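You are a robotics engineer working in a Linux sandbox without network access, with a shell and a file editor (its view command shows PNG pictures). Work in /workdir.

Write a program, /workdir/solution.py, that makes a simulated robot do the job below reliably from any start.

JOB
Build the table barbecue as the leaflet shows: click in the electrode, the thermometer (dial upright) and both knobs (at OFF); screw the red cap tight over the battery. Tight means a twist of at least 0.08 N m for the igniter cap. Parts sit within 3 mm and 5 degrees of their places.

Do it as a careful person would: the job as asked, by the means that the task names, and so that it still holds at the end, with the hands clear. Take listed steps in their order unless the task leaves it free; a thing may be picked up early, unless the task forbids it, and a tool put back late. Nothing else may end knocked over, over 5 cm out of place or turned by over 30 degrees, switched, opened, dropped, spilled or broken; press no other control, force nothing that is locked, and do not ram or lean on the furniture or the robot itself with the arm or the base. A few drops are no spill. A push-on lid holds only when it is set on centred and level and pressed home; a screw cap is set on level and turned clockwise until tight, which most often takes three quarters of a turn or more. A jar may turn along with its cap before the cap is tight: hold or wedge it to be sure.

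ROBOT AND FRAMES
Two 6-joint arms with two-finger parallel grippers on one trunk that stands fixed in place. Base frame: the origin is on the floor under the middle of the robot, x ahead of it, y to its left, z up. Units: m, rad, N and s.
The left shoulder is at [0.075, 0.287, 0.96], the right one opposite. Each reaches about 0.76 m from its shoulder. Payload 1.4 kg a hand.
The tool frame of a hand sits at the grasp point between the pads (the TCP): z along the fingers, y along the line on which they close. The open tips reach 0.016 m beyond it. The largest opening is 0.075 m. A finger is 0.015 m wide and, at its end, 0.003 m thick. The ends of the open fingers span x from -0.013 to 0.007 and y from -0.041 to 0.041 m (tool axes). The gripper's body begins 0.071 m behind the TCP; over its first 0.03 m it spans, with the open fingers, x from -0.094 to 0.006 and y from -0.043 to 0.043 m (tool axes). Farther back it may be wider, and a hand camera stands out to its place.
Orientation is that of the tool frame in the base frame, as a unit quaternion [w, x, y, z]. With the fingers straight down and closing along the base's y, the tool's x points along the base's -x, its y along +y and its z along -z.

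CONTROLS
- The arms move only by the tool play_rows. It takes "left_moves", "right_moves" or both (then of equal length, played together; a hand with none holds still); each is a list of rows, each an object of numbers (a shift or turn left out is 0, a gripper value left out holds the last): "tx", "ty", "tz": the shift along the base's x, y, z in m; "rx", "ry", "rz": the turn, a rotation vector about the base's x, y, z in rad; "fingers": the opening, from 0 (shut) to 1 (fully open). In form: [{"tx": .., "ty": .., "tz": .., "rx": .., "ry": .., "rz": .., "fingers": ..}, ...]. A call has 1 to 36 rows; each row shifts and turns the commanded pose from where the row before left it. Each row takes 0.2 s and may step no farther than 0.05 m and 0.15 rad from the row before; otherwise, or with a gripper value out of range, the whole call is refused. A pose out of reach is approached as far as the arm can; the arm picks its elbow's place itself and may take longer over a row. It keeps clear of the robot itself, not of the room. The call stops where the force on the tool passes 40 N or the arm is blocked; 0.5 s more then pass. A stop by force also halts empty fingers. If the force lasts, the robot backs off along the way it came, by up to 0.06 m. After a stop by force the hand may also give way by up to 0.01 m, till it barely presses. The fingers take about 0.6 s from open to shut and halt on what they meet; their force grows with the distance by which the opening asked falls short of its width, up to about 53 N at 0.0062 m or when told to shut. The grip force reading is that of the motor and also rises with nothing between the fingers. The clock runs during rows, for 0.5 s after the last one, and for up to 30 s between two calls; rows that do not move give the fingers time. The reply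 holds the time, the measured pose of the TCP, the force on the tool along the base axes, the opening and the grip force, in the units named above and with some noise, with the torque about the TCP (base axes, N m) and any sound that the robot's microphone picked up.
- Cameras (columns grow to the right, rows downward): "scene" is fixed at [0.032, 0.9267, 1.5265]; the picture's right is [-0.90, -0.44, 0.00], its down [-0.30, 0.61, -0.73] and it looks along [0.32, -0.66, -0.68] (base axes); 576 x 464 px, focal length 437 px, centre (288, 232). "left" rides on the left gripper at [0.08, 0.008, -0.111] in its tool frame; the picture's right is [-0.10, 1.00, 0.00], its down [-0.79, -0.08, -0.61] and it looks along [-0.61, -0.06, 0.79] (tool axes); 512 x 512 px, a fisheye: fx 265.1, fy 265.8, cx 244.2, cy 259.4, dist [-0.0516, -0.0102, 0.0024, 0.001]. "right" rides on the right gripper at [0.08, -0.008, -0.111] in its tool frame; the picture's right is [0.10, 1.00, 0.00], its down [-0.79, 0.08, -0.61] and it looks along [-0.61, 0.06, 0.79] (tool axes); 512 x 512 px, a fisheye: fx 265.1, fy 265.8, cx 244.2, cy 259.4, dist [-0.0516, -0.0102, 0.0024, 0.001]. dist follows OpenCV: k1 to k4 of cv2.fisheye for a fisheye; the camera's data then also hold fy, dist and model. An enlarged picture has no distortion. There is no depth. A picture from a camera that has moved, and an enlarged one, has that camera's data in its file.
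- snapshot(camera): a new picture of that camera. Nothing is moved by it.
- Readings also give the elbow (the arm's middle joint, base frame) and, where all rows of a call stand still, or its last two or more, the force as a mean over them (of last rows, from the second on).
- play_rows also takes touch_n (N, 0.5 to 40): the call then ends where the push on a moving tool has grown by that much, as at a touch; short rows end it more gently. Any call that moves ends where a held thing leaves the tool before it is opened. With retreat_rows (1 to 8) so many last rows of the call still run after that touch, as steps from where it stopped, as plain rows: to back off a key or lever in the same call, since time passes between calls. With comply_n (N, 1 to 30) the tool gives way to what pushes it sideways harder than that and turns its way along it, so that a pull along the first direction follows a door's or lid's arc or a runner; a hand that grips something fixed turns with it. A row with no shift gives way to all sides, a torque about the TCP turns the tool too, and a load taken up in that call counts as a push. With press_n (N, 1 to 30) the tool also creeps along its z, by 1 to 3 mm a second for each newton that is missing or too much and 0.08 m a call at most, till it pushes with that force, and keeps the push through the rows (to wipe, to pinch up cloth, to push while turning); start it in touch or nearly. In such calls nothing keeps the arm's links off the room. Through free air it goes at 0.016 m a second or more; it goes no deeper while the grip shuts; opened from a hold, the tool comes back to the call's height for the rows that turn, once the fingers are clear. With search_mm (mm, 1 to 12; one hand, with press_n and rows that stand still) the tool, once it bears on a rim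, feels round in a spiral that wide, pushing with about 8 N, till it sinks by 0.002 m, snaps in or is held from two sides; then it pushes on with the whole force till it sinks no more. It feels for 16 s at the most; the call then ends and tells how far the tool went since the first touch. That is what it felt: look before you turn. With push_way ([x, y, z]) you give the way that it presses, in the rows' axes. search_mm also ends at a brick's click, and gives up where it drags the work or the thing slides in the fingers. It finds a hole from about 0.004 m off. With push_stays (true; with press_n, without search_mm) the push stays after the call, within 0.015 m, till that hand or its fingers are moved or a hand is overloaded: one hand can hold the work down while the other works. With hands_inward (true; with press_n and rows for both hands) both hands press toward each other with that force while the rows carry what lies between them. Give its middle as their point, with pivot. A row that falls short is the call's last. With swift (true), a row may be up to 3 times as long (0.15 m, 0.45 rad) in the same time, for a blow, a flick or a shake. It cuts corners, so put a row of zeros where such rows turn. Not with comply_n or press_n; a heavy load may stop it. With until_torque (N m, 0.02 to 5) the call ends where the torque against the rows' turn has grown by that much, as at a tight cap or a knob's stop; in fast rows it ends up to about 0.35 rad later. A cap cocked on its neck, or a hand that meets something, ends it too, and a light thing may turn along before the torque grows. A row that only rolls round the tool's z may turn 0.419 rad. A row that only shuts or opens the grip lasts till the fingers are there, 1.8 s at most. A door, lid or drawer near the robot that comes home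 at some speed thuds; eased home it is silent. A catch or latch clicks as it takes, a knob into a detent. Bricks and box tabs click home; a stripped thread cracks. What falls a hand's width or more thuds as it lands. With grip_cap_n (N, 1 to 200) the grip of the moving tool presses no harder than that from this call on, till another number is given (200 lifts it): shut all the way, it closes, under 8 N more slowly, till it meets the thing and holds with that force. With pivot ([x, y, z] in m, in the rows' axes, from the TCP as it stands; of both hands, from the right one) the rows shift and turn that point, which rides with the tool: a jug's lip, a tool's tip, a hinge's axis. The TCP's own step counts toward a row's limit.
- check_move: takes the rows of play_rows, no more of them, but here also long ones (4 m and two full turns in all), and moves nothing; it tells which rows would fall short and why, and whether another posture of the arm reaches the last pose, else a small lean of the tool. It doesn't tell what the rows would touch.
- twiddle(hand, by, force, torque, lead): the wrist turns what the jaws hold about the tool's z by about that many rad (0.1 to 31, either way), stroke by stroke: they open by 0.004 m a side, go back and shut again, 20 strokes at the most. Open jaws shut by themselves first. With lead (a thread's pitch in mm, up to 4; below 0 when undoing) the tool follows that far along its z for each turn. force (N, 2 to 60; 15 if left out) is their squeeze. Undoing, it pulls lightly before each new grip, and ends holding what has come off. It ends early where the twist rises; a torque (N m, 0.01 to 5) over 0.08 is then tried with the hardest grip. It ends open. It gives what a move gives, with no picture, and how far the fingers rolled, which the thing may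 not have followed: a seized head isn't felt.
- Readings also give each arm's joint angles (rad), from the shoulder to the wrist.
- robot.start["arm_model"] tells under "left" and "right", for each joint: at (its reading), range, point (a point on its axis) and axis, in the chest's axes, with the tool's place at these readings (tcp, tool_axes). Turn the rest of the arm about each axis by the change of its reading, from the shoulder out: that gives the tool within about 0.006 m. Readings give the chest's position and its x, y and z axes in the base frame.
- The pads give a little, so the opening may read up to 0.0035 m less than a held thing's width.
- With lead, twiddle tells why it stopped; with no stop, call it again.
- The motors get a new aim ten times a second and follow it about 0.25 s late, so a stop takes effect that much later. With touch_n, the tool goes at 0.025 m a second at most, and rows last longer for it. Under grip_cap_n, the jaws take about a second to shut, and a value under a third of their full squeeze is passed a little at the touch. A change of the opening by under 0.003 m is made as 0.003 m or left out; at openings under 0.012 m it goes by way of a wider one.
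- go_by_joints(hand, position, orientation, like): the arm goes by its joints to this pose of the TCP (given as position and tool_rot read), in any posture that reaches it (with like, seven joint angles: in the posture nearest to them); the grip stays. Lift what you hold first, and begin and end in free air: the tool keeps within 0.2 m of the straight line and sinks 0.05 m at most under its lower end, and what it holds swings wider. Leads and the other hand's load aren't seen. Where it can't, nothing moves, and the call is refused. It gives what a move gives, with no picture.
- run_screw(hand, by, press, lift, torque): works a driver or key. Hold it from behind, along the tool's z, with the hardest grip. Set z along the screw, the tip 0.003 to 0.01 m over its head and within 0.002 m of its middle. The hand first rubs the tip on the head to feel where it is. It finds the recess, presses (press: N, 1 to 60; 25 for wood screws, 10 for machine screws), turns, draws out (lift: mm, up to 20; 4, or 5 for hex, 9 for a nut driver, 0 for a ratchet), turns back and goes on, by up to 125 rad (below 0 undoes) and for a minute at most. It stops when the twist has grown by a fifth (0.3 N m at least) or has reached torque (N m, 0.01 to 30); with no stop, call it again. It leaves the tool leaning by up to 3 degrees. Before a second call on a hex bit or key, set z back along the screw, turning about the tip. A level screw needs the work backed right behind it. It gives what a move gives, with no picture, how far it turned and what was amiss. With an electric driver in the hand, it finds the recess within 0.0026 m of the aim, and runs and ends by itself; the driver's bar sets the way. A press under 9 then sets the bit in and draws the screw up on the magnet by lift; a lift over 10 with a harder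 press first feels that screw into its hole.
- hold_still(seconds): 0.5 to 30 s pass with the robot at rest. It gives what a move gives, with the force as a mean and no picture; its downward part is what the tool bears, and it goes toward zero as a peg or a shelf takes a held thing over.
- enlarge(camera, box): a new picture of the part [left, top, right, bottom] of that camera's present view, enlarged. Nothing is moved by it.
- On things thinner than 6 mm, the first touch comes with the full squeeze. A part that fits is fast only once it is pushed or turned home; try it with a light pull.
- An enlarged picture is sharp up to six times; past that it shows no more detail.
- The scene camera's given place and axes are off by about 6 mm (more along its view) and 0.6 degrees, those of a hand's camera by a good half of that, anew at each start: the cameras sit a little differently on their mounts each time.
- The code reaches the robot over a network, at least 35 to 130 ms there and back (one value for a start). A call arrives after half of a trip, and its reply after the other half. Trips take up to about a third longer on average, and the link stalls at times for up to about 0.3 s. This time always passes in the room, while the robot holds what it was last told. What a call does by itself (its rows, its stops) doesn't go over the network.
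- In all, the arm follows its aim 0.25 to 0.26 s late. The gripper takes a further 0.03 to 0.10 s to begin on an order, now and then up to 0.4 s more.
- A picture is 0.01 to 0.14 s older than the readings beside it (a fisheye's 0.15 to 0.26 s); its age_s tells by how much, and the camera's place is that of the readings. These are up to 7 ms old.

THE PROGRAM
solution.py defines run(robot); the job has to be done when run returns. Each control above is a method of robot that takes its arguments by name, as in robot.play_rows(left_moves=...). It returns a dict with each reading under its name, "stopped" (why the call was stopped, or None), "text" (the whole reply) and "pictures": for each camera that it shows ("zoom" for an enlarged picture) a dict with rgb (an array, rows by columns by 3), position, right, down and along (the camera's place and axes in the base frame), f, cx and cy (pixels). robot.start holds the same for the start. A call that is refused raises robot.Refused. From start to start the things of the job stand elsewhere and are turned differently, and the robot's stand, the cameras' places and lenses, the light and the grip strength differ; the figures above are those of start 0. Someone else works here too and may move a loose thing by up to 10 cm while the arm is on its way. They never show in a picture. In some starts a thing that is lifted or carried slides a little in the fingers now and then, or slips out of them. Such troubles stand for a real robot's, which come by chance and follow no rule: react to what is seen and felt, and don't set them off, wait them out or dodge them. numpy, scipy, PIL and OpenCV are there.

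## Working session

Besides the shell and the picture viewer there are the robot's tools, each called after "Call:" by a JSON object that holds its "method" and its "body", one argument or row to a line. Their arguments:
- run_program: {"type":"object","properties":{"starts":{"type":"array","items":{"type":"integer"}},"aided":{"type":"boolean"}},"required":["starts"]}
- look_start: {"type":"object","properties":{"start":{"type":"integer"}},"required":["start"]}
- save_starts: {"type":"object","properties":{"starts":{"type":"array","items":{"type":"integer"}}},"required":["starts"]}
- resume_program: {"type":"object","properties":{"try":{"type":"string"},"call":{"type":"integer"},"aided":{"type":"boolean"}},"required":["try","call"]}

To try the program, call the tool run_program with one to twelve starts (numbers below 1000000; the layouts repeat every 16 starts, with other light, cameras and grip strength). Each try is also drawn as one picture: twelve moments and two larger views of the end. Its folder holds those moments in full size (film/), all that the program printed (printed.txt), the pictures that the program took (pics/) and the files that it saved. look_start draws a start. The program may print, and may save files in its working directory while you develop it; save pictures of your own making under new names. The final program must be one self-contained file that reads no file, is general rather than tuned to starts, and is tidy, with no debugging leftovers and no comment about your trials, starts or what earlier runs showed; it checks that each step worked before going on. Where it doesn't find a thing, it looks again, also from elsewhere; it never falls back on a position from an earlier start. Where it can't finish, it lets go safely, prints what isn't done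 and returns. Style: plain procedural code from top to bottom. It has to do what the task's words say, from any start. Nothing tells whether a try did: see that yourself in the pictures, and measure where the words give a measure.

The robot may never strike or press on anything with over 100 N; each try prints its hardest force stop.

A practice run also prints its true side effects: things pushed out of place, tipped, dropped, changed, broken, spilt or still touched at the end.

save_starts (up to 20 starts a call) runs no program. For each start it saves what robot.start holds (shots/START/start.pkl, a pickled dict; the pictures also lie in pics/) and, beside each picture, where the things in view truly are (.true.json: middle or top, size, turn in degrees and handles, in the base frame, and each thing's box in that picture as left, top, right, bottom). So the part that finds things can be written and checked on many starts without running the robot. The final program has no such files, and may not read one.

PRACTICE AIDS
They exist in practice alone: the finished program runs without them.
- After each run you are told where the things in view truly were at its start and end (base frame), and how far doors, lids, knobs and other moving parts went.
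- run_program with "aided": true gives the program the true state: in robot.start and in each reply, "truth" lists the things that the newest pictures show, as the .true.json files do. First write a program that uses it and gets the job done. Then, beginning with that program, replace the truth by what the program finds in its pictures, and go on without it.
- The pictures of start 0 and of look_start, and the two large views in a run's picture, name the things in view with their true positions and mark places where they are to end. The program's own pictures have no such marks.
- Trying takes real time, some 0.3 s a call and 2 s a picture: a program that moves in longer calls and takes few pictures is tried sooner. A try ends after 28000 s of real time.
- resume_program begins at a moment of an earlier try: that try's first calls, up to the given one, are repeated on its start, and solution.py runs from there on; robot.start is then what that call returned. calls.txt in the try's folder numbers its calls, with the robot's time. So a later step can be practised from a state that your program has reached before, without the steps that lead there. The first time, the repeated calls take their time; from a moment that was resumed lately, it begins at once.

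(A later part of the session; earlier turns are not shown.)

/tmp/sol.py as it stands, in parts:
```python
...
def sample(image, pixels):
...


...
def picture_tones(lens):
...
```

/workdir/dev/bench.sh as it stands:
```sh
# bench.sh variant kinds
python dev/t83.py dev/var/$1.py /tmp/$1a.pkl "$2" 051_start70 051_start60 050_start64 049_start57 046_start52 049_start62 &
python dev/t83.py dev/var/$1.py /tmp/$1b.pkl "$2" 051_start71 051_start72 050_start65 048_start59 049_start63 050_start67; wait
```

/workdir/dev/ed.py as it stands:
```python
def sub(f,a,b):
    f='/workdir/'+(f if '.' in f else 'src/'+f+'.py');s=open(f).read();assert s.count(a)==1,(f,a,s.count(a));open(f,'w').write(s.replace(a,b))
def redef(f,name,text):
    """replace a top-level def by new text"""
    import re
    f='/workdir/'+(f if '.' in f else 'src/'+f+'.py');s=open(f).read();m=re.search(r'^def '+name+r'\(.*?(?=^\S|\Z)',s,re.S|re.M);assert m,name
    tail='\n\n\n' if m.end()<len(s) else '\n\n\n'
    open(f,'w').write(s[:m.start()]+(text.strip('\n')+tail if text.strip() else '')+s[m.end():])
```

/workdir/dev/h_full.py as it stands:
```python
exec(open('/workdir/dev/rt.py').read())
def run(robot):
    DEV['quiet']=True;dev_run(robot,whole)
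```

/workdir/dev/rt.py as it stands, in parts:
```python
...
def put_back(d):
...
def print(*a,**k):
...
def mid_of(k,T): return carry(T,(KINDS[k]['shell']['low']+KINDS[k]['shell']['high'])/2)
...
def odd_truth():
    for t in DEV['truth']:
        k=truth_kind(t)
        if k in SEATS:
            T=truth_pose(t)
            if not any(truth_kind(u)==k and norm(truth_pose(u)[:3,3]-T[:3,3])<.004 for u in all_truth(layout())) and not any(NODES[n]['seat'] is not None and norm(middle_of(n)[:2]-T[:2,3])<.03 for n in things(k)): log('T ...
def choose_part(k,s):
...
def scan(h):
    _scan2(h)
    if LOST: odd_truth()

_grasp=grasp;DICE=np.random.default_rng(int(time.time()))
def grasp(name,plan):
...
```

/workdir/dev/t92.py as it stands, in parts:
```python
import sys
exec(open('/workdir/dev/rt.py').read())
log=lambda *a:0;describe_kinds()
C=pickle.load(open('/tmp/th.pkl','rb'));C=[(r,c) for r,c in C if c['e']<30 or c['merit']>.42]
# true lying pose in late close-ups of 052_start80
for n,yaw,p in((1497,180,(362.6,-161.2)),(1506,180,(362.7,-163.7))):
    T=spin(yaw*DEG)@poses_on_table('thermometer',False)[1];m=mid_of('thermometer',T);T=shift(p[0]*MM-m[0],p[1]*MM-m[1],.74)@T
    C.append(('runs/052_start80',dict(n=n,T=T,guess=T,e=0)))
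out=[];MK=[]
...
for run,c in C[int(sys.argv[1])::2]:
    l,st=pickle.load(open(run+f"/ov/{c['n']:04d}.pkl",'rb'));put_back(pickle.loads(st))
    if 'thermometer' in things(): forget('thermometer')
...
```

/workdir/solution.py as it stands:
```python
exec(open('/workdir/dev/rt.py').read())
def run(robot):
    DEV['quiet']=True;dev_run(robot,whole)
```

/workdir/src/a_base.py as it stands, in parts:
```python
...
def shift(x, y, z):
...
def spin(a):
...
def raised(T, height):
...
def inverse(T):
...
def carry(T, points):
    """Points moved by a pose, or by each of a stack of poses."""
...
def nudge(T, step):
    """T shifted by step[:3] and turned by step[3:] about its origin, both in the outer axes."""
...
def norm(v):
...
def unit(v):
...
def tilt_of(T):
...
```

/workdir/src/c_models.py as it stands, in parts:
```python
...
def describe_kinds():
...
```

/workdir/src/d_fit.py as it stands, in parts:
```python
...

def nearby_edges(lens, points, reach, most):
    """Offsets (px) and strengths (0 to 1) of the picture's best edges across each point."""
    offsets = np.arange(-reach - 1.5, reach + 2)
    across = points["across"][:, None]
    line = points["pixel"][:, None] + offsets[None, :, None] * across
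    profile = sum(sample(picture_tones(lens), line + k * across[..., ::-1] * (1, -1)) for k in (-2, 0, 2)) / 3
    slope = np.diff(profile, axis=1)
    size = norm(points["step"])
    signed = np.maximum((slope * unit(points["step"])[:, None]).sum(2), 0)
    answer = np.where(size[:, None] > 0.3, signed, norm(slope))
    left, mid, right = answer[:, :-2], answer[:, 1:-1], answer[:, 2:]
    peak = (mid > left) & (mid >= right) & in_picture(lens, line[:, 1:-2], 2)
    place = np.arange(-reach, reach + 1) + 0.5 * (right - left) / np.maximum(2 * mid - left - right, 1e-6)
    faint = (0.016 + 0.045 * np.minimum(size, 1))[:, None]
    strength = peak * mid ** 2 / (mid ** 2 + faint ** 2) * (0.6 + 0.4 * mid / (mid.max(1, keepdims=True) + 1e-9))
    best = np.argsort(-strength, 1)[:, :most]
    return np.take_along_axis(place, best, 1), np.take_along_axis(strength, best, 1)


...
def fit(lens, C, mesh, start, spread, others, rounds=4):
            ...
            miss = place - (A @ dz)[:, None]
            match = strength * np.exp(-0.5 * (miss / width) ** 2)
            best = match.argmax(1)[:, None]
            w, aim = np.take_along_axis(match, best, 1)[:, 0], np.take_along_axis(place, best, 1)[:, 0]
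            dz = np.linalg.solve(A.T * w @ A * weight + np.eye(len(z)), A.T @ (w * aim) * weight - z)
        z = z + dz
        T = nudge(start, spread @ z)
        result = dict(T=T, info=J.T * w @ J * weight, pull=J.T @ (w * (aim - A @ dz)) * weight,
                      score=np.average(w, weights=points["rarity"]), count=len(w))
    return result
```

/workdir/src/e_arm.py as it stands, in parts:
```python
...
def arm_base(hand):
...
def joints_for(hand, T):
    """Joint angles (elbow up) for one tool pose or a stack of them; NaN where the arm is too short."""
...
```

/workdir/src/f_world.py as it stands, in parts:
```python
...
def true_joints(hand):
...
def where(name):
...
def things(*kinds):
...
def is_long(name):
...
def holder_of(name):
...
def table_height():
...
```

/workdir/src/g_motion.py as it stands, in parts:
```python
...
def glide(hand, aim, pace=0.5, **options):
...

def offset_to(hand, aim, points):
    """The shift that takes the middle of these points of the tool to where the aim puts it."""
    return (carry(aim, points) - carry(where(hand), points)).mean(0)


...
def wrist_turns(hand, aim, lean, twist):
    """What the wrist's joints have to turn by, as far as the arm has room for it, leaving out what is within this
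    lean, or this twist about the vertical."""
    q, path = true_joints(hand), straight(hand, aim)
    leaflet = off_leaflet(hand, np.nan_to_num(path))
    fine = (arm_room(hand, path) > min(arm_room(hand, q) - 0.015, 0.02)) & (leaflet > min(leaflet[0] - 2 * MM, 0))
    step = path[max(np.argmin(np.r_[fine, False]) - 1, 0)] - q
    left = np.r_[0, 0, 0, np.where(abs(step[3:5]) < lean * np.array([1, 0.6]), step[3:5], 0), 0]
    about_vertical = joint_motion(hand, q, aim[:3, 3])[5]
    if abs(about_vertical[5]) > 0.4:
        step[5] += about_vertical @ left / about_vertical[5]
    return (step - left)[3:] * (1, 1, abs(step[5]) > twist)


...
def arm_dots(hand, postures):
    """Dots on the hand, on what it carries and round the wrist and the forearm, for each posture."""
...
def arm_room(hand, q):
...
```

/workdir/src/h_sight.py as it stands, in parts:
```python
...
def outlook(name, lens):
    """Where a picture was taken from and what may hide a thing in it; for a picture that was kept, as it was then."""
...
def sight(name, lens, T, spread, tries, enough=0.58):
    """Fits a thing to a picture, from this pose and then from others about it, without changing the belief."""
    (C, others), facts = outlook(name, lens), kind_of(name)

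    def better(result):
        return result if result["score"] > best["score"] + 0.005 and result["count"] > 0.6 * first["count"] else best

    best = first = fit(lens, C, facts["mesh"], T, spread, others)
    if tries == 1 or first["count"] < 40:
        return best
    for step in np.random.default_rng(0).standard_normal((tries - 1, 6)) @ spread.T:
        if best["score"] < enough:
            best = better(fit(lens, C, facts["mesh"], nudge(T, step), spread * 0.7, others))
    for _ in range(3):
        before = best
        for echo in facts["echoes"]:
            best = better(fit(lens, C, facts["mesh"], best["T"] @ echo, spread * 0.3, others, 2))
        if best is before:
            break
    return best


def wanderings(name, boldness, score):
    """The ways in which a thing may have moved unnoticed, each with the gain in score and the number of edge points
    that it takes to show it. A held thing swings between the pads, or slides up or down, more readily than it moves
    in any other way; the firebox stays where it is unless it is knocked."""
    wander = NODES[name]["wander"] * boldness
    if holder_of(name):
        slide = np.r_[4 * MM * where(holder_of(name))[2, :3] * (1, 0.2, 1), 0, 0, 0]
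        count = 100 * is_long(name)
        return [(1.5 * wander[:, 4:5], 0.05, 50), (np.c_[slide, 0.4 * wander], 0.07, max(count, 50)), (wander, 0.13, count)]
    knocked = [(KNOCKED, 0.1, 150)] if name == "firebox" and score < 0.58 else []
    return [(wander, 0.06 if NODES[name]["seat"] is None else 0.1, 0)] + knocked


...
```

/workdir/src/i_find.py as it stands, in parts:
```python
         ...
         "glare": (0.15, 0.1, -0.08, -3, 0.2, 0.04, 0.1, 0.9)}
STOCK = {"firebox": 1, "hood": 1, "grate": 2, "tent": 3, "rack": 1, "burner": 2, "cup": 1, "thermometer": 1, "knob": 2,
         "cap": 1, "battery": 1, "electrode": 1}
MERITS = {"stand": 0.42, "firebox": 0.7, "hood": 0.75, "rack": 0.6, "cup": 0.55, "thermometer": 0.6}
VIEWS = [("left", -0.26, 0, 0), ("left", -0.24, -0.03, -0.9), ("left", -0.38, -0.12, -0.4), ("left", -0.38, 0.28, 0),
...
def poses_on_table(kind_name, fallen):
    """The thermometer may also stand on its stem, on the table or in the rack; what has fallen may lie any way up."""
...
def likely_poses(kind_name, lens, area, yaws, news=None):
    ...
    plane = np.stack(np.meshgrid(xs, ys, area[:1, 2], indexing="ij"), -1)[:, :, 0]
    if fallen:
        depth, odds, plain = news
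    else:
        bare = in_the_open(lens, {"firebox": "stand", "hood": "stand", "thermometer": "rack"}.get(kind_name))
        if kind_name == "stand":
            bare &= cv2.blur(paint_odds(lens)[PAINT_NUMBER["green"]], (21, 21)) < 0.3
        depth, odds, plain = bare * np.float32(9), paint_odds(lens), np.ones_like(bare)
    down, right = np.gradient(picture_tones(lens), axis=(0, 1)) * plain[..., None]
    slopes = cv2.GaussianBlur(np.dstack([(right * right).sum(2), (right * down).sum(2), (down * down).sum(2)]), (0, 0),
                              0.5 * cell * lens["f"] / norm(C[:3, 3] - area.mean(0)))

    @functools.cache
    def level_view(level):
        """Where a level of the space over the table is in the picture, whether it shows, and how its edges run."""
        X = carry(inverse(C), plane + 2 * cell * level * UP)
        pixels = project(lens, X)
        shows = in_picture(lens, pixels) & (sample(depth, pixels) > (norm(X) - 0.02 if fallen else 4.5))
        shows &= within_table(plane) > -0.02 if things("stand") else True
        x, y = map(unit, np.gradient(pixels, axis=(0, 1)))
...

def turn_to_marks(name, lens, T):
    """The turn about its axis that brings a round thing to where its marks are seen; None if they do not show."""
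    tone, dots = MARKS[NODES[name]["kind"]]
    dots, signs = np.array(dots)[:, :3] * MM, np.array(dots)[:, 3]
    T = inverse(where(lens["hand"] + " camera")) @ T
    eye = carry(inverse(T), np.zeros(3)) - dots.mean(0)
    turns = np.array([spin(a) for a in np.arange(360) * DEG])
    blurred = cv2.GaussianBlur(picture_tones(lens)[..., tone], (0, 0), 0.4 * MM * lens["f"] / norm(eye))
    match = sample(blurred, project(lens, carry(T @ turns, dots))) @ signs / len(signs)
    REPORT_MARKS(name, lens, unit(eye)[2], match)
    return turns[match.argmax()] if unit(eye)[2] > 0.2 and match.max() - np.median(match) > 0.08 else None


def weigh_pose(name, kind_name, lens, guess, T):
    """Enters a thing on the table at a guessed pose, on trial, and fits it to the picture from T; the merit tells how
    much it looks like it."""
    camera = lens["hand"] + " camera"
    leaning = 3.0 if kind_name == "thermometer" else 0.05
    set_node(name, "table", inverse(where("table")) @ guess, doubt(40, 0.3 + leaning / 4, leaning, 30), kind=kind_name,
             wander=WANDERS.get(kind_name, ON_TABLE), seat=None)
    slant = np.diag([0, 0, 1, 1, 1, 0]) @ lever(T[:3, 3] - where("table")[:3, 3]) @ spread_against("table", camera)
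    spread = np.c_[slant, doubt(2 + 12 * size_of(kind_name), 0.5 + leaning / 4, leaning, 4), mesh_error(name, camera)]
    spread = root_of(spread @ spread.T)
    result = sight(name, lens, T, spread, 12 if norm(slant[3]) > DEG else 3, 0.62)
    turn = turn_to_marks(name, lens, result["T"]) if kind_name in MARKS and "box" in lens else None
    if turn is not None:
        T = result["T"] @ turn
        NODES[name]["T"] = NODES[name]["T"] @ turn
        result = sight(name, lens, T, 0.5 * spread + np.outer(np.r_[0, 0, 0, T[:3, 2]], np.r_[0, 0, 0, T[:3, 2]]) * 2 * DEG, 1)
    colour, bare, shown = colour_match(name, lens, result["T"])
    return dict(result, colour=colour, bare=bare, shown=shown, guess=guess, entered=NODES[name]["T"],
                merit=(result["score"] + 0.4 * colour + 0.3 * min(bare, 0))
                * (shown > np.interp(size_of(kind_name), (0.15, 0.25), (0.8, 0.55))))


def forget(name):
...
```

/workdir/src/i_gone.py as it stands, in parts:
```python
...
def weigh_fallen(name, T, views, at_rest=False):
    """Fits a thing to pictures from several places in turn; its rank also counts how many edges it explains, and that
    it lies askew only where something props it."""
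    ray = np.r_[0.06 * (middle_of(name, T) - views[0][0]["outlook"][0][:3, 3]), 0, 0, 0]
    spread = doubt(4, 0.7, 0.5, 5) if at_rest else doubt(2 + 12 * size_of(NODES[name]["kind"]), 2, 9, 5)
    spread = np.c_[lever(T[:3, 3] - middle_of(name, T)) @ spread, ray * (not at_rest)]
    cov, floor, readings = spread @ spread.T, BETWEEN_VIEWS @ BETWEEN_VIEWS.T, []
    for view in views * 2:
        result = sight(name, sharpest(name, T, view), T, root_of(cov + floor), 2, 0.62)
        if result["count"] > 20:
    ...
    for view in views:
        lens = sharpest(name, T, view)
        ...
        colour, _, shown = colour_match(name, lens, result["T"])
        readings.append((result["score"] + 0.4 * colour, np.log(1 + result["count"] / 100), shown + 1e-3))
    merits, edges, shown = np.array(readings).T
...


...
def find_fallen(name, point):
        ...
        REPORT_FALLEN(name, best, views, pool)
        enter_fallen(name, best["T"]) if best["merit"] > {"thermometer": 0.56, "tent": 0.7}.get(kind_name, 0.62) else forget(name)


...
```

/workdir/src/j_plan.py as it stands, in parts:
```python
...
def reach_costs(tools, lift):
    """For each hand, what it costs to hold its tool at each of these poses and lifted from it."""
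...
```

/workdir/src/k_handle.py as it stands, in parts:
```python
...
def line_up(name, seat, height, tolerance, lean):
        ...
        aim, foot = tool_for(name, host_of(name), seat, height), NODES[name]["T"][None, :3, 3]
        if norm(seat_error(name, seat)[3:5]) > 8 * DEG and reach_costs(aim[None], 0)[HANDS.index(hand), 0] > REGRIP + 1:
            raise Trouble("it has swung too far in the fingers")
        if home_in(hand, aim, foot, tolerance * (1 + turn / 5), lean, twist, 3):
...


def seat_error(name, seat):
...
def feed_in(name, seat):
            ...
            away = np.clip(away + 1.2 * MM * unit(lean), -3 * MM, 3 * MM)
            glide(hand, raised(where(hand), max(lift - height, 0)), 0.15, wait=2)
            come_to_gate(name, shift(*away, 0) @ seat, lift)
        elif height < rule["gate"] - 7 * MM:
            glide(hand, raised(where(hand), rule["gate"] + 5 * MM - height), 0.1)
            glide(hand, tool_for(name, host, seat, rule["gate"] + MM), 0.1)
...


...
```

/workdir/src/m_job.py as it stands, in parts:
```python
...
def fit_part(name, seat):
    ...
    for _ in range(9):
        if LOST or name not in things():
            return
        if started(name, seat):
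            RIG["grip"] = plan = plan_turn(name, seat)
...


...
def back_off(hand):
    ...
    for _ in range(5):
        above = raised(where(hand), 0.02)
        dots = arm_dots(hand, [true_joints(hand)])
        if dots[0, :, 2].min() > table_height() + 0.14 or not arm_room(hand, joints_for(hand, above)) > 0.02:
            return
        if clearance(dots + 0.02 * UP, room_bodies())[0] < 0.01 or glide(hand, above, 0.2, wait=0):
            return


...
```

```bash
cd /workdir && python - <<'E'
exec(open('dev/ed.py').read())
# 1 echoes
sub('h_sight','''        for echo in facts["echoes"]:''','''        for echo in () if holder_of(name) else facts["echoes"]:''')
sub('h_sight','''        count = 100 * is_long(name)
        return [(1.5 * wander[:, 4:5], 0.05, 50), (np.c_[slide, 0.4 * wander], 0.07, max(count, 50)), (wander, 0.13, count)]''',
'''        count, gain = 100 * is_long(name), 0.2 if NODES[name]["kind"] == "grate" else 0.13
        return [(1.5 * wander[:, 4:5], 0.05, 50), (np.c_[slide, 0.4 * wander], 0.07, max(count, 50)), (wander, gain, count)]''')
# 2 room
sub('g_motion','min(arm_room(hand, q) - 0.015, 0.02))','min(arm_room(hand, q) - 0.006, 0.045))')
sub('k_handle','''        if norm(seat_error(name, seat)[3:5]) > 8 * DEG and reach_costs(aim[None], 0)[HANDS.index(hand), 0] > REGRIP + 1:
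''','''        swing, cost = norm(seat_error(name, seat)[3:5]), reach_costs(raised(aim, -height)[None], height)[HANDS.index(hand), 0]
        if swing > 3.5 * DEG and cost >= NEVER or swing > 8 * DEG and cost > REGRIP + 1:
''')
# 3 lifted
sub('g_motion','''def offset_to(hand''','''def lifted(hand, height):
    """The tool's pose this much higher up, with a slight lean if the arm has no room for it otherwise."""
    T = raised(where(hand), height)
    axis, leans = unit(np.cross(T[:3, 3] - arm_base(hand), UP)), np.linspace(-4, 4, 9) * height
    aims = np.array([nudge(T, np.r_[0, 0, 0, lean * axis]) for lean in leans])
    return aims[np.argmax(np.minimum(arm_room(hand, joints_for(hand, aims)), 0.03) - 0.01 * abs(leans))]


def offset_to(hand''')
sub('k_handle','glide(hand, raised(where(hand), max(lift - height, 0)), 0.15, wait=2)','glide(hand, lifted(hand, max(lift - height, 0)), 0.15, wait=2)')
sub('k_handle','glide(hand, raised(where(hand), rule["gate"] + 5 * MM - height), 0.1)','glide(hand, lifted(hand, rule["gate"] + 5 * MM - height), 0.1)')
sub('m_job','''        above = raised(where(hand), 0.02)
        dots = arm_dots(hand, [true_joints(hand)])
        if dots[0, :, 2].min() > table_height() + 0.14 or not arm_room(hand, joints_for(hand, above)) > 0.02:
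            return
''','''        above, q = lifted(hand, 0.02), true_joints(hand)
        dots = arm_dots(hand, [q])
        if dots[0, :, 2].min() > table_height() + 0.14 or arm_room(hand, joints_for(hand, above)) < min(arm_room(hand, q), 0.02):
            return
''')
# 4 thermometer
sub('d_fit','''                      score=np.average(w, weights=points["rarity"]), count=len(w))''','''                      score=np.average(w, weights=points["rarity"]), count=len(w), points=dict(points, match=w))''')
sub('d_fit','''def nearby_edges(''','''def slope_field(lens, blur, mask=1):
    """The products of the slopes of tone to the right and downward, averaged about each pixel."""
    down, right = np.array(np.gradient(picture_tones(lens), axis=(0, 1))) * mask
    return cv2.GaussianBlur(np.dstack([(right * right).sum(2), (right * down).sum(2), (down * down).sum(2)]), (0, 0), blur)


def nearby_edges(''')
sub('i_find','''    down, right = np.gradient(picture_tones(lens), axis=(0, 1)) * plain[..., None]
    slopes = cv2.GaussianBlur(np.dstack([(right * right).sum(2), (right * down).sum(2), (down * down).sum(2)]), (0, 0),
                              0.5 * cell * lens["f"] / norm(C[:3, 3] - area.mean(0)))
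''','''    slopes = slope_field(lens, 0.5 * cell * lens["f"] / norm(C[:3, 3] - area.mean(0)), plain[..., None])
''')
sub('i_find','''def turn_to_marks(''','''def shape_bonus(name, lens, result):
    """The thermometer mirrors what is about it, so its tones tell little. In an enlarged picture it counts instead that
    the edges run along its case and that its stem is there."""
    if name != "thermometer" or "box" not in lens or result["count"] < 10:
        return 0.0
    points = result["points"]
    x, y, z = carry(inverse(result["T"]) @ outlook(name, lens)[0], points["P"]).T
    stem, case = z < 0.0235, np.hypot(x, y) > 0.0175
    slopes = sample(slope_field(lens, 0.35 * MM * lens["f"] / norm(points["P"][0])), points["pixel"][None])[0]
    total = slopes[:, 0] + slopes[:, 2]
    across = np.einsum("ni,nij,nj->n", points["across"], slopes[:, [[0, 1], [1, 2]]], points["across"])
    along_case = ((2 * across - total) / (total + 2e-5))[case].sum() / (case.sum() + 1)
    return min(2 * (along_case - 0.65), 0.25) + 2 * min((points["match"][stem].sum() + 2) / (stem.sum() + 3) - 0.48, 0)


def turn_to_marks(''')
sub('i_find','''                merit=(result["score"] + 0.4 * colour + 0.3 * min(bare, 0))
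''','''                merit=(result["score"] + 0.4 * colour + 0.3 * min(bare, 0) + shape_bonus(name, lens, result))
''')
sub('i_gone','''readings.append((result["score"] + 0.4 * colour, np.log(1 + result["count"] / 100), shown + 1e-3))''',
'''merit = result["score"] + 0.4 * colour + shape_bonus(name, lens, result)
        readings.append((merit, np.log(1 + result["count"] / 100), shown + 1e-3))''')
sub('i_find','''"cup": 1, "thermometer": 1, "knob": 2,
         "cap": 1, "battery": 1, "electrode": 1}''','''"cup": 1, "knob": 2, "cap": 1,
         "thermometer": 1, "battery": 1, "electrode": 1}''')
sub('i_find','"cup": 0.55, "thermometer": 0.6}','"cup": 0.55, "knob": 0.8, "thermometer": 0.6}')
# 5
sub('m_job','''        if LOST:
            return None
    RIG["grip"] = plan''','''        if LOST or name not in things():
            return None
    RIG["grip"] = plan''')
E
cat > dev/t94.py <<'E'
import sys
exec(open('/workdir/dev/rt.py').read())
log=lambda *a:0;describe_kinds()
C=pickle.load(open('/tmp/th.pkl','rb'));C=[(r,c) for r,c in C if c['e']<30 or c['merit']>.3]
for n,yaw,p in((1497,180,(362.6,-161.2)),(1506,180,(362.7,-163.7))):
    T=spin(yaw*DEG)@poses_on_table('thermometer',False)[1];m=mid_of('thermometer',T);T=shift(p[0]*MM-m[0],p[1]*MM-m[1],.74)@T
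    C.append(('runs/052_start80',dict(n=n,T=T,guess=T,e=0,merit=0)))
for run,c in C[int(sys.argv[1])::2]:
    l,st=pickle.load(open(run+f"/ov/{c['n']:04d}.pkl",'rb'));put_back(pickle.loads(st))
    if 'thermometer' in things(): forget('thermometer')
    r=weigh_pose('thermometer','thermometer',l,c.get('guess',c['T']),c['T']);ex=''
    if c['e']>25 and tilt_of(c['T'])>2.8:
        m=mid_of('thermometer',c['T']);rs=[weigh_pose('thermometer','thermometer',l,T,T) for T in [shift(m[0],m[1],table_height())@S for S in poses_on_table('thermometer',False)[2:]]]
        ex='other poses '+' '.join('%.2f'%q['merit'] for q in rs)
    if c['e']<25:
        forget('thermometer');m=mid_of('thermometer',r['T']);T=shift(m[0],m[1],table_height());ex='as knob %.2f'%weigh_pose('knob 9','knob',l,T,T)['merit']
    if c['e']<25 or r['merit']>.4: print('T' if c['e']<25 else 'F','%.2f'%r['merit'],run[5:],c['n'],'was %.2f s %.2f c %.2f'%(c['merit'],r['score'],r['colour']),'tilt %.0f'%(tilt_of(r['T'])/DEG),ex)
E
(OMP_NUM_THREADS=1 python dev/t94.py 0 >/tmp/o0 & OMP_NUM_THREADS=1 python dev/t94.py 1 >/tmp/o1; wait); sort /tmp/o0 /tmp/o1
```

```text
F 0.40 042_start44 30 was 0.43 s 0.58 c -0.09 tilt 78 
F 0.46 048_start58 9 was 0.30 s 0.33 c -0.03 tilt 52 
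F 0.49 049_start63 14 was 0.39 s 0.41 c 0.05 tilt 36 
F 0.51 039_start17 32 was 0.40 s 0.61 c -0.30 tilt 171 other poses -0.88 -1.34 -1.47
F 0.51 043_start49 32 was 0.40 s 0.52 c -0.27 tilt 167 other poses -0.96 -1.21 -1.03
F 0.51 052_start80 64 was 0.62 s 0.71 c -0.29 tilt 171 other poses -0.14 -0.39 -0.49
F 0.53 039_start22 11 was 0.44 s 0.48 c -0.09 tilt 41 
F 0.59 037_start22 44 was 0.32 s 0.34 c 0.01 tilt 4 
F 0.59 052_start79 28 was 0.45 s 0.54 c -0.22 tilt 167 other poses -1.45 -1.19 -1.30
F 0.60 050_start64 51 was 0.60 s 0.71 c -0.28 tilt 174 other poses -0.10 -0.38 -0.50
F 0.65 042_start44 43 was 0.49 s 0.74 c -0.26 tilt 169 other poses 0.51 -0.02 -0.14
F 0.68 040_start32 45 was 0.41 s 0.42 c 0.01 tilt 9 
F 0.70 043_start48 46 was 0.60 s 0.74 c -0.30 tilt 169 other poses -0.12 -0.38 -0.42
T -0.40 047_start55 43 was 0.42 s 0.40 c 0.09 tilt 50 as knob 0.27
T -0.77 040_start35 21 was 0.35 s 0.37 c -0.03 tilt 104 as knob -0.05
T 0.44 047_start55 44 was 0.46 s 0.43 c 0.18 tilt 29 as knob 0.33
T 0.64 052_start80 1506 was 0.00 s 0.48 c -0.24 tilt 90 as knob -0.11
T 0.79 052_start80 1497 was 0.00 s 0.57 c -0.08 tilt 87 as knob 0.16
T 0.87 050_start64 67 was 0.67 s 0.64 c 0.08 tilt 90 as knob 0.11
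T 0.92 043_start48 61 was 0.68 s 0.66 c 0.04 tilt 90 as knob 0.03
T 0.93 040_start32 72 was 0.68 s 0.67 c 0.01 tilt 90 as knob 0.01
T 0.97 037_start17 55 was 0.71 s 0.59 c 0.31 tilt 179 as knob -0.10
T 0.99 039_start30 43 was 0.73 s 0.75 c 0.45 tilt 1 as knob -0.01
T 1.00 050_start65 11 was 0.75 s 0.72 c 0.09 tilt 179 as knob 0.06
T 1.01 039_start17 55 was 0.72 s 0.64 c 0.28 tilt 179 as knob -0.04
T 1.01 042_start44 50 was 0.75 s 0.56 c 0.51 tilt 3 as knob 0.55
T 1.01 043_start49 58 was 0.75 s 0.71 c 0.14 tilt 177 as knob 0.08
T 1.03 041_start33 13 was 0.78 s 0.70 c 0.18 tilt 178 as knob -0.02
T 1.04 039_start22 54 was 0.79 s 0.70 c 0.22 tilt 52 as knob 0.15
T 1.04 049_start62 28 was 0.79 s 0.61 c 0.44 tilt 0 as knob 0.00
T 1.06 041_start36 27 was 0.81 s 0.64 c 0.42 tilt 0 as knob 0.00
T 1.06 051_start70 89 was 0.81 s 0.70 c 0.27 tilt 52 as knob 0.15
T 1.07 037_start22 81 was 0.58 s 0.71 c 0.28 tilt 52 as knob 0.21
T 1.07 042_start38 50 was 0.83 s 0.73 c 0.24 tilt 52 as knob 0.19
T 1.08 052_start73 32 was 0.84 s 0.67 c 0.40 tilt 0 as knob -0.00
T 1.09 046_start52 25 was 0.84 s 0.67 c 0.43 tilt 0 as knob -0.00
T 1.09 052_start81 52 was 0.84 s 0.72 c 0.30 tilt 180 as knob -0.01
T 1.12 048_start58 27 was 0.87 s 0.70 c 0.41 tilt 0 as knob -0.00
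T 1.13 049_start57 28 was 0.88 s 0.70 c 0.45 tilt 0 as knob -0.00
T 1.13 050_start66 59 was 0.82 s 0.85 c 0.06 tilt 179 as knob 0.02
T 1.14 047_start56 32 was 0.89 s 0.76 c 0.47 tilt 5 as knob 0.00
T 1.15 051_start72 36 was 0.91 s 0.79 c 0.43 tilt 5 as knob -0.00
T 1.17 045_start50 18 was 0.92 s 0.81 c 0.28 tilt 179 as knob -0.04
T 1.17 046_start53 10 was 0.92 s 0.76 c 0.40 tilt 0 as knob 0.00
T 1.19 040_start35 49 was 0.93 s 0.74 c 0.48 tilt 5 as knob 0.00
T 1.21 050_start67 47 was 0.96 s 0.74 c 0.56 tilt 5 as knob 0.30
T 1.22 049_start61 44 was 0.97 s 0.78 c 0.48 tilt 52 as knob 0.13
T 1.25 049_start63 57 was 1.01 s 0.78 c 0.56 tilt 1 as knob 0.39
T 1.26 045_start51 39 was 1.01 s 0.79 c 0.54 tilt 5 as knob 0.32
T 1.28 051_start71 56 was 1.03 s 0.82 c 0.52 tilt 1 as knob 0.40
T 1.33 051_start60 55 was 0.74 s 0.86 c 0.56 tilt 0 as knob 0.46
T 1.35 052_start79 64 was 1.10 s 0.87 c 0.58 tilt 5 as knob 0.62
T 1.37 048_start59 58 was 1.12 s 0.89 c 0.57 tilt 0 as knob 0.36
T 1.39 047_start55 50 was 0.72 s 0.93 c 0.54 tilt 1 as knob 0.66
```

```bash
cd /workdir && python - <<'E'
exec(open('dev/ed.py').read())
sub('i_find','"thermometer": 0.6}','"thermometer": 0.75}')
sub('i_gone','''best["merit"] > {"thermometer": 0.56, "tent": 0.7}.get(kind_name, 0.62) else''','''best["merit"] > (0.7 if kind_name == "tent" else 0.62) else''')
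E
grep -H "fallen thermometer" runs/0[4-5]*/log.txt | cut -c1-200; cat dev/t66.py | cut -c1-200
```

```text
runs/048_start58/log.txt:1096  1676   fallen thermometer m 0.69 r 1.24 pool 15 at [ 401.4 -179.   764.8] tilt 0 true [([0.405, -0.179, 0.764], 0)]
runs/049_start61/log.txt:1314  2051   fallen thermometer m 0.70 r 1.30 pool 17 at [ 352.8 -234.4  753.3] tilt 52 true [([0.359, -0.235, 0.752], 52)]
runs/049_start63/log.txt:1239  2038   fallen thermometer m 0.24 r 0.53 pool 4 at [577.   66.1 885.7] tilt 30 true [([0.332, -0.078, 0.758], 180)]
runs/049_start63/log.txt:1248  2059   fallen thermometer m 0.34 r 0.67 pool 8 at [566.4 123.  920.9] tilt 42 true [([0.332, -0.078, 0.758], 180)]
runs/049_start63/log.txt:1257  2081   fallen thermometer m 0.28 r 0.71 pool 4 at [384.8  17.3 759.5] tilt 92 true [([0.332, -0.078, 0.758], 180)]
runs/049_start63/log.txt:1269  2105   fallen thermometer m 0.09 r 0.28 pool 2 at [223.  378.7 760.4] tilt 90 true [([0.332, -0.078, 0.758], 180)]
runs/049_start63/log.txt:1279  2121   fallen thermometer m 0.26 r 0.62 pool 2 at [625.4 354.  920.5] tilt 82 true [([0.332, -0.078, 0.758], 180)]
runs/049_start63/log.txt:1288  2139   fallen thermometer m 0.50 r 0.71 pool 11 at [429.1  32.5 760.6] tilt 67 true [([0.332, -0.078, 0.758], 180)]
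runs/049_start63/log.txt:1304  2184   fallen thermometer m 0.29 r 0.63 pool 4 at [637.1  51.2 866.7] tilt 29 true []
runs/050_start64/log.txt:1345  2195   fallen thermometer m 0.61 r 1.10 pool 15 at [272.5   5.9 760.1] tilt 90 true [([0.272, 0.005, 0.76], 90)]
runs/050_start65/log.txt:1515  2718   fallen thermometer m 0.59 r 1.04 pool 2 at [357.4  10.8 762.5] tilt 93 true [([0.358, 0.011, 0.76], 90)]
runs/050_start65/log.txt:1576  2833   fallen thermometer m 0.46 r 0.72 pool 4 at [629.7 162.1 922.6] tilt 44 true [([0.358, 0.011, 0.76], 90)]
runs/050_start65/log.txt:1585  2856   fallen thermometer m 0.44 r 0.74 pool 11 at [691.3 149.7 852.9] tilt 39 true [([0.358, 0.011, 0.76], 90)]
runs/050_start65/log.txt:1594  2880   fallen thermometer m 0.64 r 1.09 pool 3 at [357.5  11.2 762.6] tilt 93 true [([0.358, 0.011, 0.76], 90)]
runs/052_start80/log.txt:1517  2672   fallen thermometer m 0.49 r 0.68 pool 8 at [582.1 237.8 925.8] tilt 43 true [([0.361, -0.165, 0.76], 90)]
runs/052_start80/log.txt:1526  2694   fallen thermometer m 0.62 r 0.82 pool 15 at [637.  106.6 846.8] tilt 46 true [([0.361, -0.165, 0.76], 90)]
runs/052_start80/log.txt:1536  2721   fallen thermometer m 0.49 r 0.71 pool 11 at [554.5 219.9 933.7] tilt 43 true [([0.361, -0.165, 0.76], 90)]
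import sys
exec(open('/workdir/dev/rt.py').read())
describe_kinds()
for f in sys.argv[1:]:
    n,views,pool,st,truth=pickle.load(open(f,'rb'))
    put_back(pickle.loads(st))
    k=n.split()[0];t=time.time()
    R=[weigh_fallen(n,r['T'],sorted(views,key=lambda v:v is not views[o])) for r,o in pool];best=max(R,key=lambda r:r['rank']);t1=time.time()-t
    S=[weigh_fallen(n,T,views,True) for T in resting_like(n,best['T'])]
    sh=lambda r:f"{r['rank']:.2f}/{r['merit']:.2f}@{tilt_of(r['T'])/DEG:.0f}"
    print(f[-40:],n,'free',sh(best),'rest',*map(sh,S),f'{t1:.0f} {time.time()-t-t1:.0f}s','true',[(t['centre'],t.get('tilt')) for t in truth if truth_kind(t)==k and norm(np.array(t['centre'])-middle_o
```

```bash
cd /workdir && export OMP_NUM_THREADS=1; (python dev/t66.py runs/048_start58/ov/fallen1096.pkl runs/049_start61/ov/fallen1314.pkl runs/050_start64/ov/fallen1345.pkl runs/050_start65/ov/fallen1515.pkl runs/050_start65/ov/fallen1594.pkl > /tmp/o0 2>&1 & python dev/t66.py runs/049_start63/ov/fallen1288.pkl runs/050_start65/ov/fallen1576.pkl runs/050_start65/ov/fallen1585.pkl runs/052_start80/ov/fallen1517.pkl runs/052_start80/ov/fallen1526.pkl runs/052_start80/ov/fallen1536.pkl >/tmp/o1 2>&1; wait); cat /tmp/o0 /tmp/o1 | cut -c1-200
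```

```text
runs/048_start58/ov/fallen1096.pkl thermometer free 1.45/0.94@0 rest -0.55/-0.97@53 0.33/-0.05@52 -0.36/-0.67@91 -0.44/-0.78@89 -0.46/-0.65@180 8 2s true [([0.405, -0.179, 0.764], 0)]
runs/049_start61/ov/fallen1314.pkl thermometer free 1.45/0.98@52 rest 1.50/0.95@52 -0.59/-0.98@54 -0.56/-1.03@92 -0.34/-0.74@88 0.64/0.29@175 6 2s true [([0.359, -0.235, 0.752], 52)]
runs/050_start64/ov/fallen1345.pkl thermometer free 1.10/0.75@90 rest -0.35/-0.87@53 -0.87/-1.35@53 1.29/0.84@90 -1.08/-1.45@91 -0.37/-0.71@178 6 2s true [([0.272, 0.005, 0.76], 90)]
runs/050_start65/ov/fallen1515.pkl thermometer free 0.96/0.65@93 rest -0.39/-0.89@53 -0.90/-1.46@53 1.15/0.74@93 -1.22/-1.72@90 -0.76/-1.13@179 1 2s true [([0.358, 0.011, 0.76], 90)]
runs/050_start65/ov/fallen1594.pkl thermometer free 0.97/0.66@93 rest -0.77/-1.26@54 -0.97/-1.53@51 1.17/0.77@93 -1.00/-1.50@88 -0.59/-0.96@177 2 2s true [([0.358, 0.011, 0.76], 90)]
runs/049_start63/ov/fallen1288.pkl thermometer free 0.66/0.49@67 rest 0.55/0.33@54 0.19/-0.04@52 0.52/0.31@87 -0.04/-0.17@90 0.37/0.20@180 5 1s true []
runs/050_start65/ov/fallen1576.pkl thermometer free 0.68/0.46@44 rest -0.85/-0.95@52 -0.90/-1.00@52 -0.88/-0.98@90 -0.91/-1.01@90 -0.88/-0.98@180 2 1s true []
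runs/050_start65/ov/fallen1585.pkl thermometer free 0.44/0.18@39 rest -0.90/-1.00@52 -0.90/-1.00@52 -0.90/-1.00@90 -0.90/-1.00@90 -0.88/-0.98@180 6 1s true []
runs/052_start80/ov/fallen1517.pkl thermometer free 0.61/0.39@56 rest -0.90/-1.00@52 -0.91/-1.01@52 -0.91/-1.01@90 -0.91/-1.01@90 -0.88/-0.98@180 4 1s true []
runs/052_start80/ov/fallen1526.pkl thermometer free 0.55/0.36@46 rest -0.82/-0.92@52 -0.80/-0.90@52 -0.80/-0.90@90 -0.80/-0.90@90 -0.80/-0.90@180 9 1s true []
runs/052_start80/ov/fallen1536.pkl thermometer free 0.71/0.48@43 rest -0.91/-1.01@52 -0.91/-1.01@52 -0.91/-1.01@90 -0.91/-1.01@90 -0.88/-0.98@180 5 1s true []
```

```bash
cd /workdir && echo "def prepare(n): set_grip_camera(n,holder_of(n))" > dev/var/n4.py && export OMP_NUM_THREADS=1; (python dev/t81.py 052_start80 "grate 2" 695 735 2>&1 | cut -c1-150 | tail -30)
```

```text
695 true [ 62.    0.9 121. ] before [ 62.6   0.1 122. ] cam [ 52.4 -97.5 234. ]
     sight firebox 1 sd [0.9 1.3 2.3 0.2 0.2 0.2] 0.50 299 -0.1 -0.5 -0.1 |-0.3 0.1 -0.0
     sight firebox 5 sd [1.8 2.  2.3 0.2 0.2 0.7] 0.52 325 0.1 -1.6 0.2 |0.3 0.1 0.1
     sight firebox 5 sd [7.1 7.1 2.3 0.2 0.2 2. ] 0.52 320 -0.1 -1.6 0.2 |0.3 0.1 0.1
see firebox 695 W True 0.52 320 -1.3 0.5 -0.6 |0.1 0.2 0.1
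  after firebox [ 62.8   0.9 122.7]
     sight grate 2 1 sd [0.2 0.6 0.6 0.2 0.2 0.2] 0.49 698 0.1 0.0 -0.1 |0.0 0.0 0.0
     sight grate 2 5 sd [0.2 1.  0.6 6.  0.2 0.2] 0.49 698 0.1 0.0 -0.1 |0.0 0.0 0.0
     sight grate 2 5 sd [0.2 1.  4.1 1.6 0.4 0.4] 0.57 714 -0.0 -2.3 0.2 |0.5 0.1 0.1
     sight grate 2 5 sd [0.4 2.2 2.1 4.  1.  1. ] 0.57 715 0.0 -2.3 0.2 |0.5 0.2 0.1
see grate 2 695 W True 0.57 715 -1.6 0.1 -0.5 |0.1 -0.4 0.1
  after load [ 62.8  -0.7 122.2]
735 true [ 63.7   5.  116. ] before [ 64.    1.7 116.8] cam [ 53.3 -80.  240.9]
     sight firebox 1 sd [1.  1.3 2.4 0.2 0.2 0.2] 0.56 243 0.4 -1.3 0.6 |-0.2 -0.0 -0.2
     sight firebox 5 sd [1.8 2.  2.4 0.2 0.2 0.7] 0.56 243 0.5 -1.1 0.5 |-0.1 -0.0 -0.2
     sight firebox 5 sd [7.1 7.1 2.4 0.2 0.2 2. ] 0.57 253 1.8 -2.9 1.6 |-0.1 0.0 -0.2
see firebox 735 W True 0.57 253 -1.0 -0.0 -0.4 |0.0 0.2 -0.1
  after firebox [ 63.9   2.5 117.2]
     sight grate 2 1 sd [0.2 0.6 0.8 0.3 0.3 0.2] 0.42 739 -0.0 -0.1 0.3 |0.2 0.0 0.0
     sight grate 2 5 sd [0.2 1.  0.8 6.  0.3 0.3] 0.42 735 -0.1 -0.2 0.4 |0.3 0.0 0.0
     sight grate 2 5 sd [0.3 1.  4.2 1.6 0.5 0.5] 0.49 724 -0.1 1.9 0.2 |-0.1 0.0 0.0
     sight grate 2 5 sd [0.4 2.2 2.2 4.  1.  1. ] 0.54 726 -0.0 -5.3 0.3 |0.2 0.0 0.0
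see grate 2 735 W True 0.54 726 1.6 -0.0 0.6 |0.0 0.1 0.0
  after load [ 63.9   4.1 117.8]
```

```bash
cd /workdir && python - <<'E'
exec(open('dev/ed.py').read())
sub('h_sight','np.c_[slide, 0.4 * wander]','np.c_[slide, 0.25 * wander]')
E
export OMP_NUM_THREADS=1; timeout 570 sh dev/bench.sh n4 "tent|grate"; python dev/t84.py n3 n4 | grep -E "tent|grate" | cut -c1-160
```

```text
n4 tent 176 rms [0.6, 1.06, 1.46, 0.77] mean [0.2 0.6 0.4 0.3] over 2.5: 5 8
n4 grate 78 rms [0.62, 0.84, 1.39, 0.54] mean [ 0.4  0.  -0.6  0.4] over 2.5: 0 1
```

```bash
cd /workdir && python dev/t84.py old n4 | grep -E "tent|grate" | cut -c1-160; python dev/t84.py n2 n3 | grep -E "^n. (tent|grate)"
```

```text
051_start70 tent 2 470 | -0.3  1.4  9.4 -3.7 max 9.6 | -0.3 -0.0  7.6 -3.4 max 7.6
051_start70 grate 2 758 |  0.7 -0.6  2.7  0.4 max 6.3 |  1.0 -1.0 -1.6  0.6 max 1.6
051_start60 tent 3 572 | -0.2  1.8  1.9  0.3 max 2.2 | -0.1  3.1  0.5  0.6 max 3.1
051_start60 grate 1 640 |  0.5 -4.2  1.8  0.4 max 4.6 |  0.7 -0.4 -2.8  1.2 max 2.8
049_start57 tent 1 399 | -1.0  3.3  0.6  0.4 max 3.3 | -1.0  3.3 -0.0  0.8 max 3.3
049_start57 tent 2 472 | -0.9  0.3  1.0  0.2 max 2.6 | -0.8  1.1 -0.4  0.5 max 1.7
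049_start57 tent 3 525 | -0.3  2.1  0.6  1.0 max 2.1 | -0.3  2.7 -0.8  1.5 max 2.7
049_start57 tent 2 568 |  0.4  1.2  7.3 -2.8 max 7.3 |  0.2 -0.1 10.7 -5.4 max 10.7
048_start59 grate 1 583 |  0.3 -0.3  0.4  0.7 max 7.0 |  0.3 -0.3  0.2  0.5 max 3.0
049_start63 tent 3 475 | -0.9 -0.8  1.6  0.3 max 2.2 | -0.9 -0.5  1.0  0.6 max 2.7
050_start67 tent 1 804 |  0.1 -0.5  2.9  0.5 max 2.9 |  0.2  0.4  2.0  0.5 max 2.0
old tent 176 rms [0.6, 0.93, 1.87, 0.84] mean [0.2 0.3 1.1 0.3] over 2.5: 3 10
old grate 78 rms [0.59, 1.87, 1.64, 0.59] mean [ 0.3 -0.8  0.5  0.5] over 2.5: 12 6
n4 tent 176 rms [0.6, 1.06, 1.46, 0.77] mean [0.2 0.6 0.4 0.3] over 2.5: 5 8
n4 grate 78 rms [0.62, 0.84, 1.39, 0.54] mean [ 0.4  0.  -0.6  0.4] over 2.5: 0 1
n2 tent 176 rms [0.61, 1.06, 1.39, 0.7] mean [0.2 0.6 0.4 0.3] over 2.5: 5 9
```

```bash
cd /workdir && export OMP_NUM_THREADS=1; (python dev/fake.py 0 1 2 3 4 5 6 7 >/tmp/o0 2>&1 & python dev/fake.py 8 9 10 11 12 13 14 15 >/tmp/o1 2>&1; wait); cat /tmp/o0 /tmp/o1 | cut -c1-170 | tail -40; cp dev/h_full.py solution.py
```

```text
0  ele:r.l. cup:l.l. bur:r.l. bur:r.l. ten:l. ten:r.l. ten:r.l. gra:l. gra:l. kno:l. kno:r. bat:r. cap:r.l. hoo:l.l. the:r.l. [] robot 884s real 32
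1  ele:Pl.r.l. cup:l.l. bur:r.l. bur:r.l. ten:l. ten:r.l. ten:Pl.l. gra:l. gra:l. kno:l. kno:l. bat:l. cap:r.l. hoo:l.l. the:r.l.l.. [] robot 964s real 31
2  ele:l.r.l. cup:l. bur:r.l. bur:r.l. ten:l. ten:Pl. ten:r.l. gra:l. gra:l. kno:l. kno:r. bat:l. cap:l. hoo:l. the:r.l.l.. [] robot 893s real 32
3  ele:Pl.l. cup:l. bur:r.l. bur:r.l. ten:r.l. ten:r.l. ten:Pl.l. gra:l. gra:l. kno:l. kno:r. bat:l. cap:r.l. hoo:l.l. the:l.. [] robot 950s real 30
4  ele:r.r.l. cup:l. bur:r.l. bur:r.l. ten:l. ten:l. ten:r.l. gra:l. gra:l. kno:l. kno:l. bat:l. cap:r.l. hoo:l.l. the:l. [] robot 870s real 29
5  ele:r.l. cup:l. bur:r. bur:r.l. ten:r. ten:r. ten:Pr.l. gra:l. gra:l. kno:l. kno:r. bat:r. cap:l. hoo:l. the:r.l.. [] robot 775s real 66
6  ele:l. cup:l. bur:r.l. bur:r.l. ten:l. ten:l. ten:Pl. gra:l. gra:l. kno:l. kno:l. bat:l. cap:r.l. hoo:l. the:r.l. [] robot 761s real 38
7  ele:l.l. cup:l. bur:r.l. bur:r.l. ten:l. ten:r.l. ten:l. gra:l. gra:l. kno:l. kno:l. bat:r. cap:r.l. hoo:l. the:l. [] robot 758s real 26
8  ele:l. cup:l. bur:r.l. bur:r.l. ten:l. ten:r.l. ten:r.l. gra:l. gra:l. kno:l. kno:l. bat:l. cap:r.l. hoo:l. the:r.l.. [] robot 851s real 23
9  ele:l.r.l. cup:l. bur:r.l. bur:r.l. ten:l. ten:r.l. ten:Pl. gra:l. gra:l. kno:l. kno:l. bat:l. cap:r.l. hoo:l. the:l.. [] robot 828s real 30
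10  ele:l.l. cup:l. bur:r.l. bur:r.l. ten:l. ten:r.l. ten:Pl. gra:l. gra:l. kno:l. kno:l. bat:l. cap:r.l. hoo:l. the:l. [] robot 804s real 23
11  ele:r.l. cup:l. bur:r.l. bur:r.l. ten:l. ten:r.l. ten:Pl. gra:l. gra:l. kno:l. kno:r. bat:r. cap:l. hoo:l. the:r.l.. [] robot 835s real 28
12  ele:l.l. cup:l. bur:r.l. bur:r.l. ten:l. ten:r.l. ten:Pl. gra:l. gra:l. kno:l. kno:l. bat:r. cap:l.l. hoo:l. the:l. [] robot 796s real 29
13  ele:r.l.l. cup:l. bur:r.l. bur:r.l. ten:l. ten:r.l. ten:r.l. gra:l. gra:l. kno:l. kno:l. bat:r. cap:r.l. hoo:l.l. the:r.l. [] robot 909s real 30
14  ele:l.l.l. cup:l. bur:r.l. bur:r.l. ten:l. ten:l. ten:Pl. gra:l. gra:l. kno:l. kno:l. bat:l. cap:l. hoo:l. the:l.. [] robot 782s real 30
15  ele:l.l. cup:l. bur:r.l. bur:r.l. ten:l. ten:r.l. ten:l. gra:l. gra:l. kno:l. kno:l. bat:l. cap:r.l. hoo:l. the:l.. [] robot 767s real 28
```

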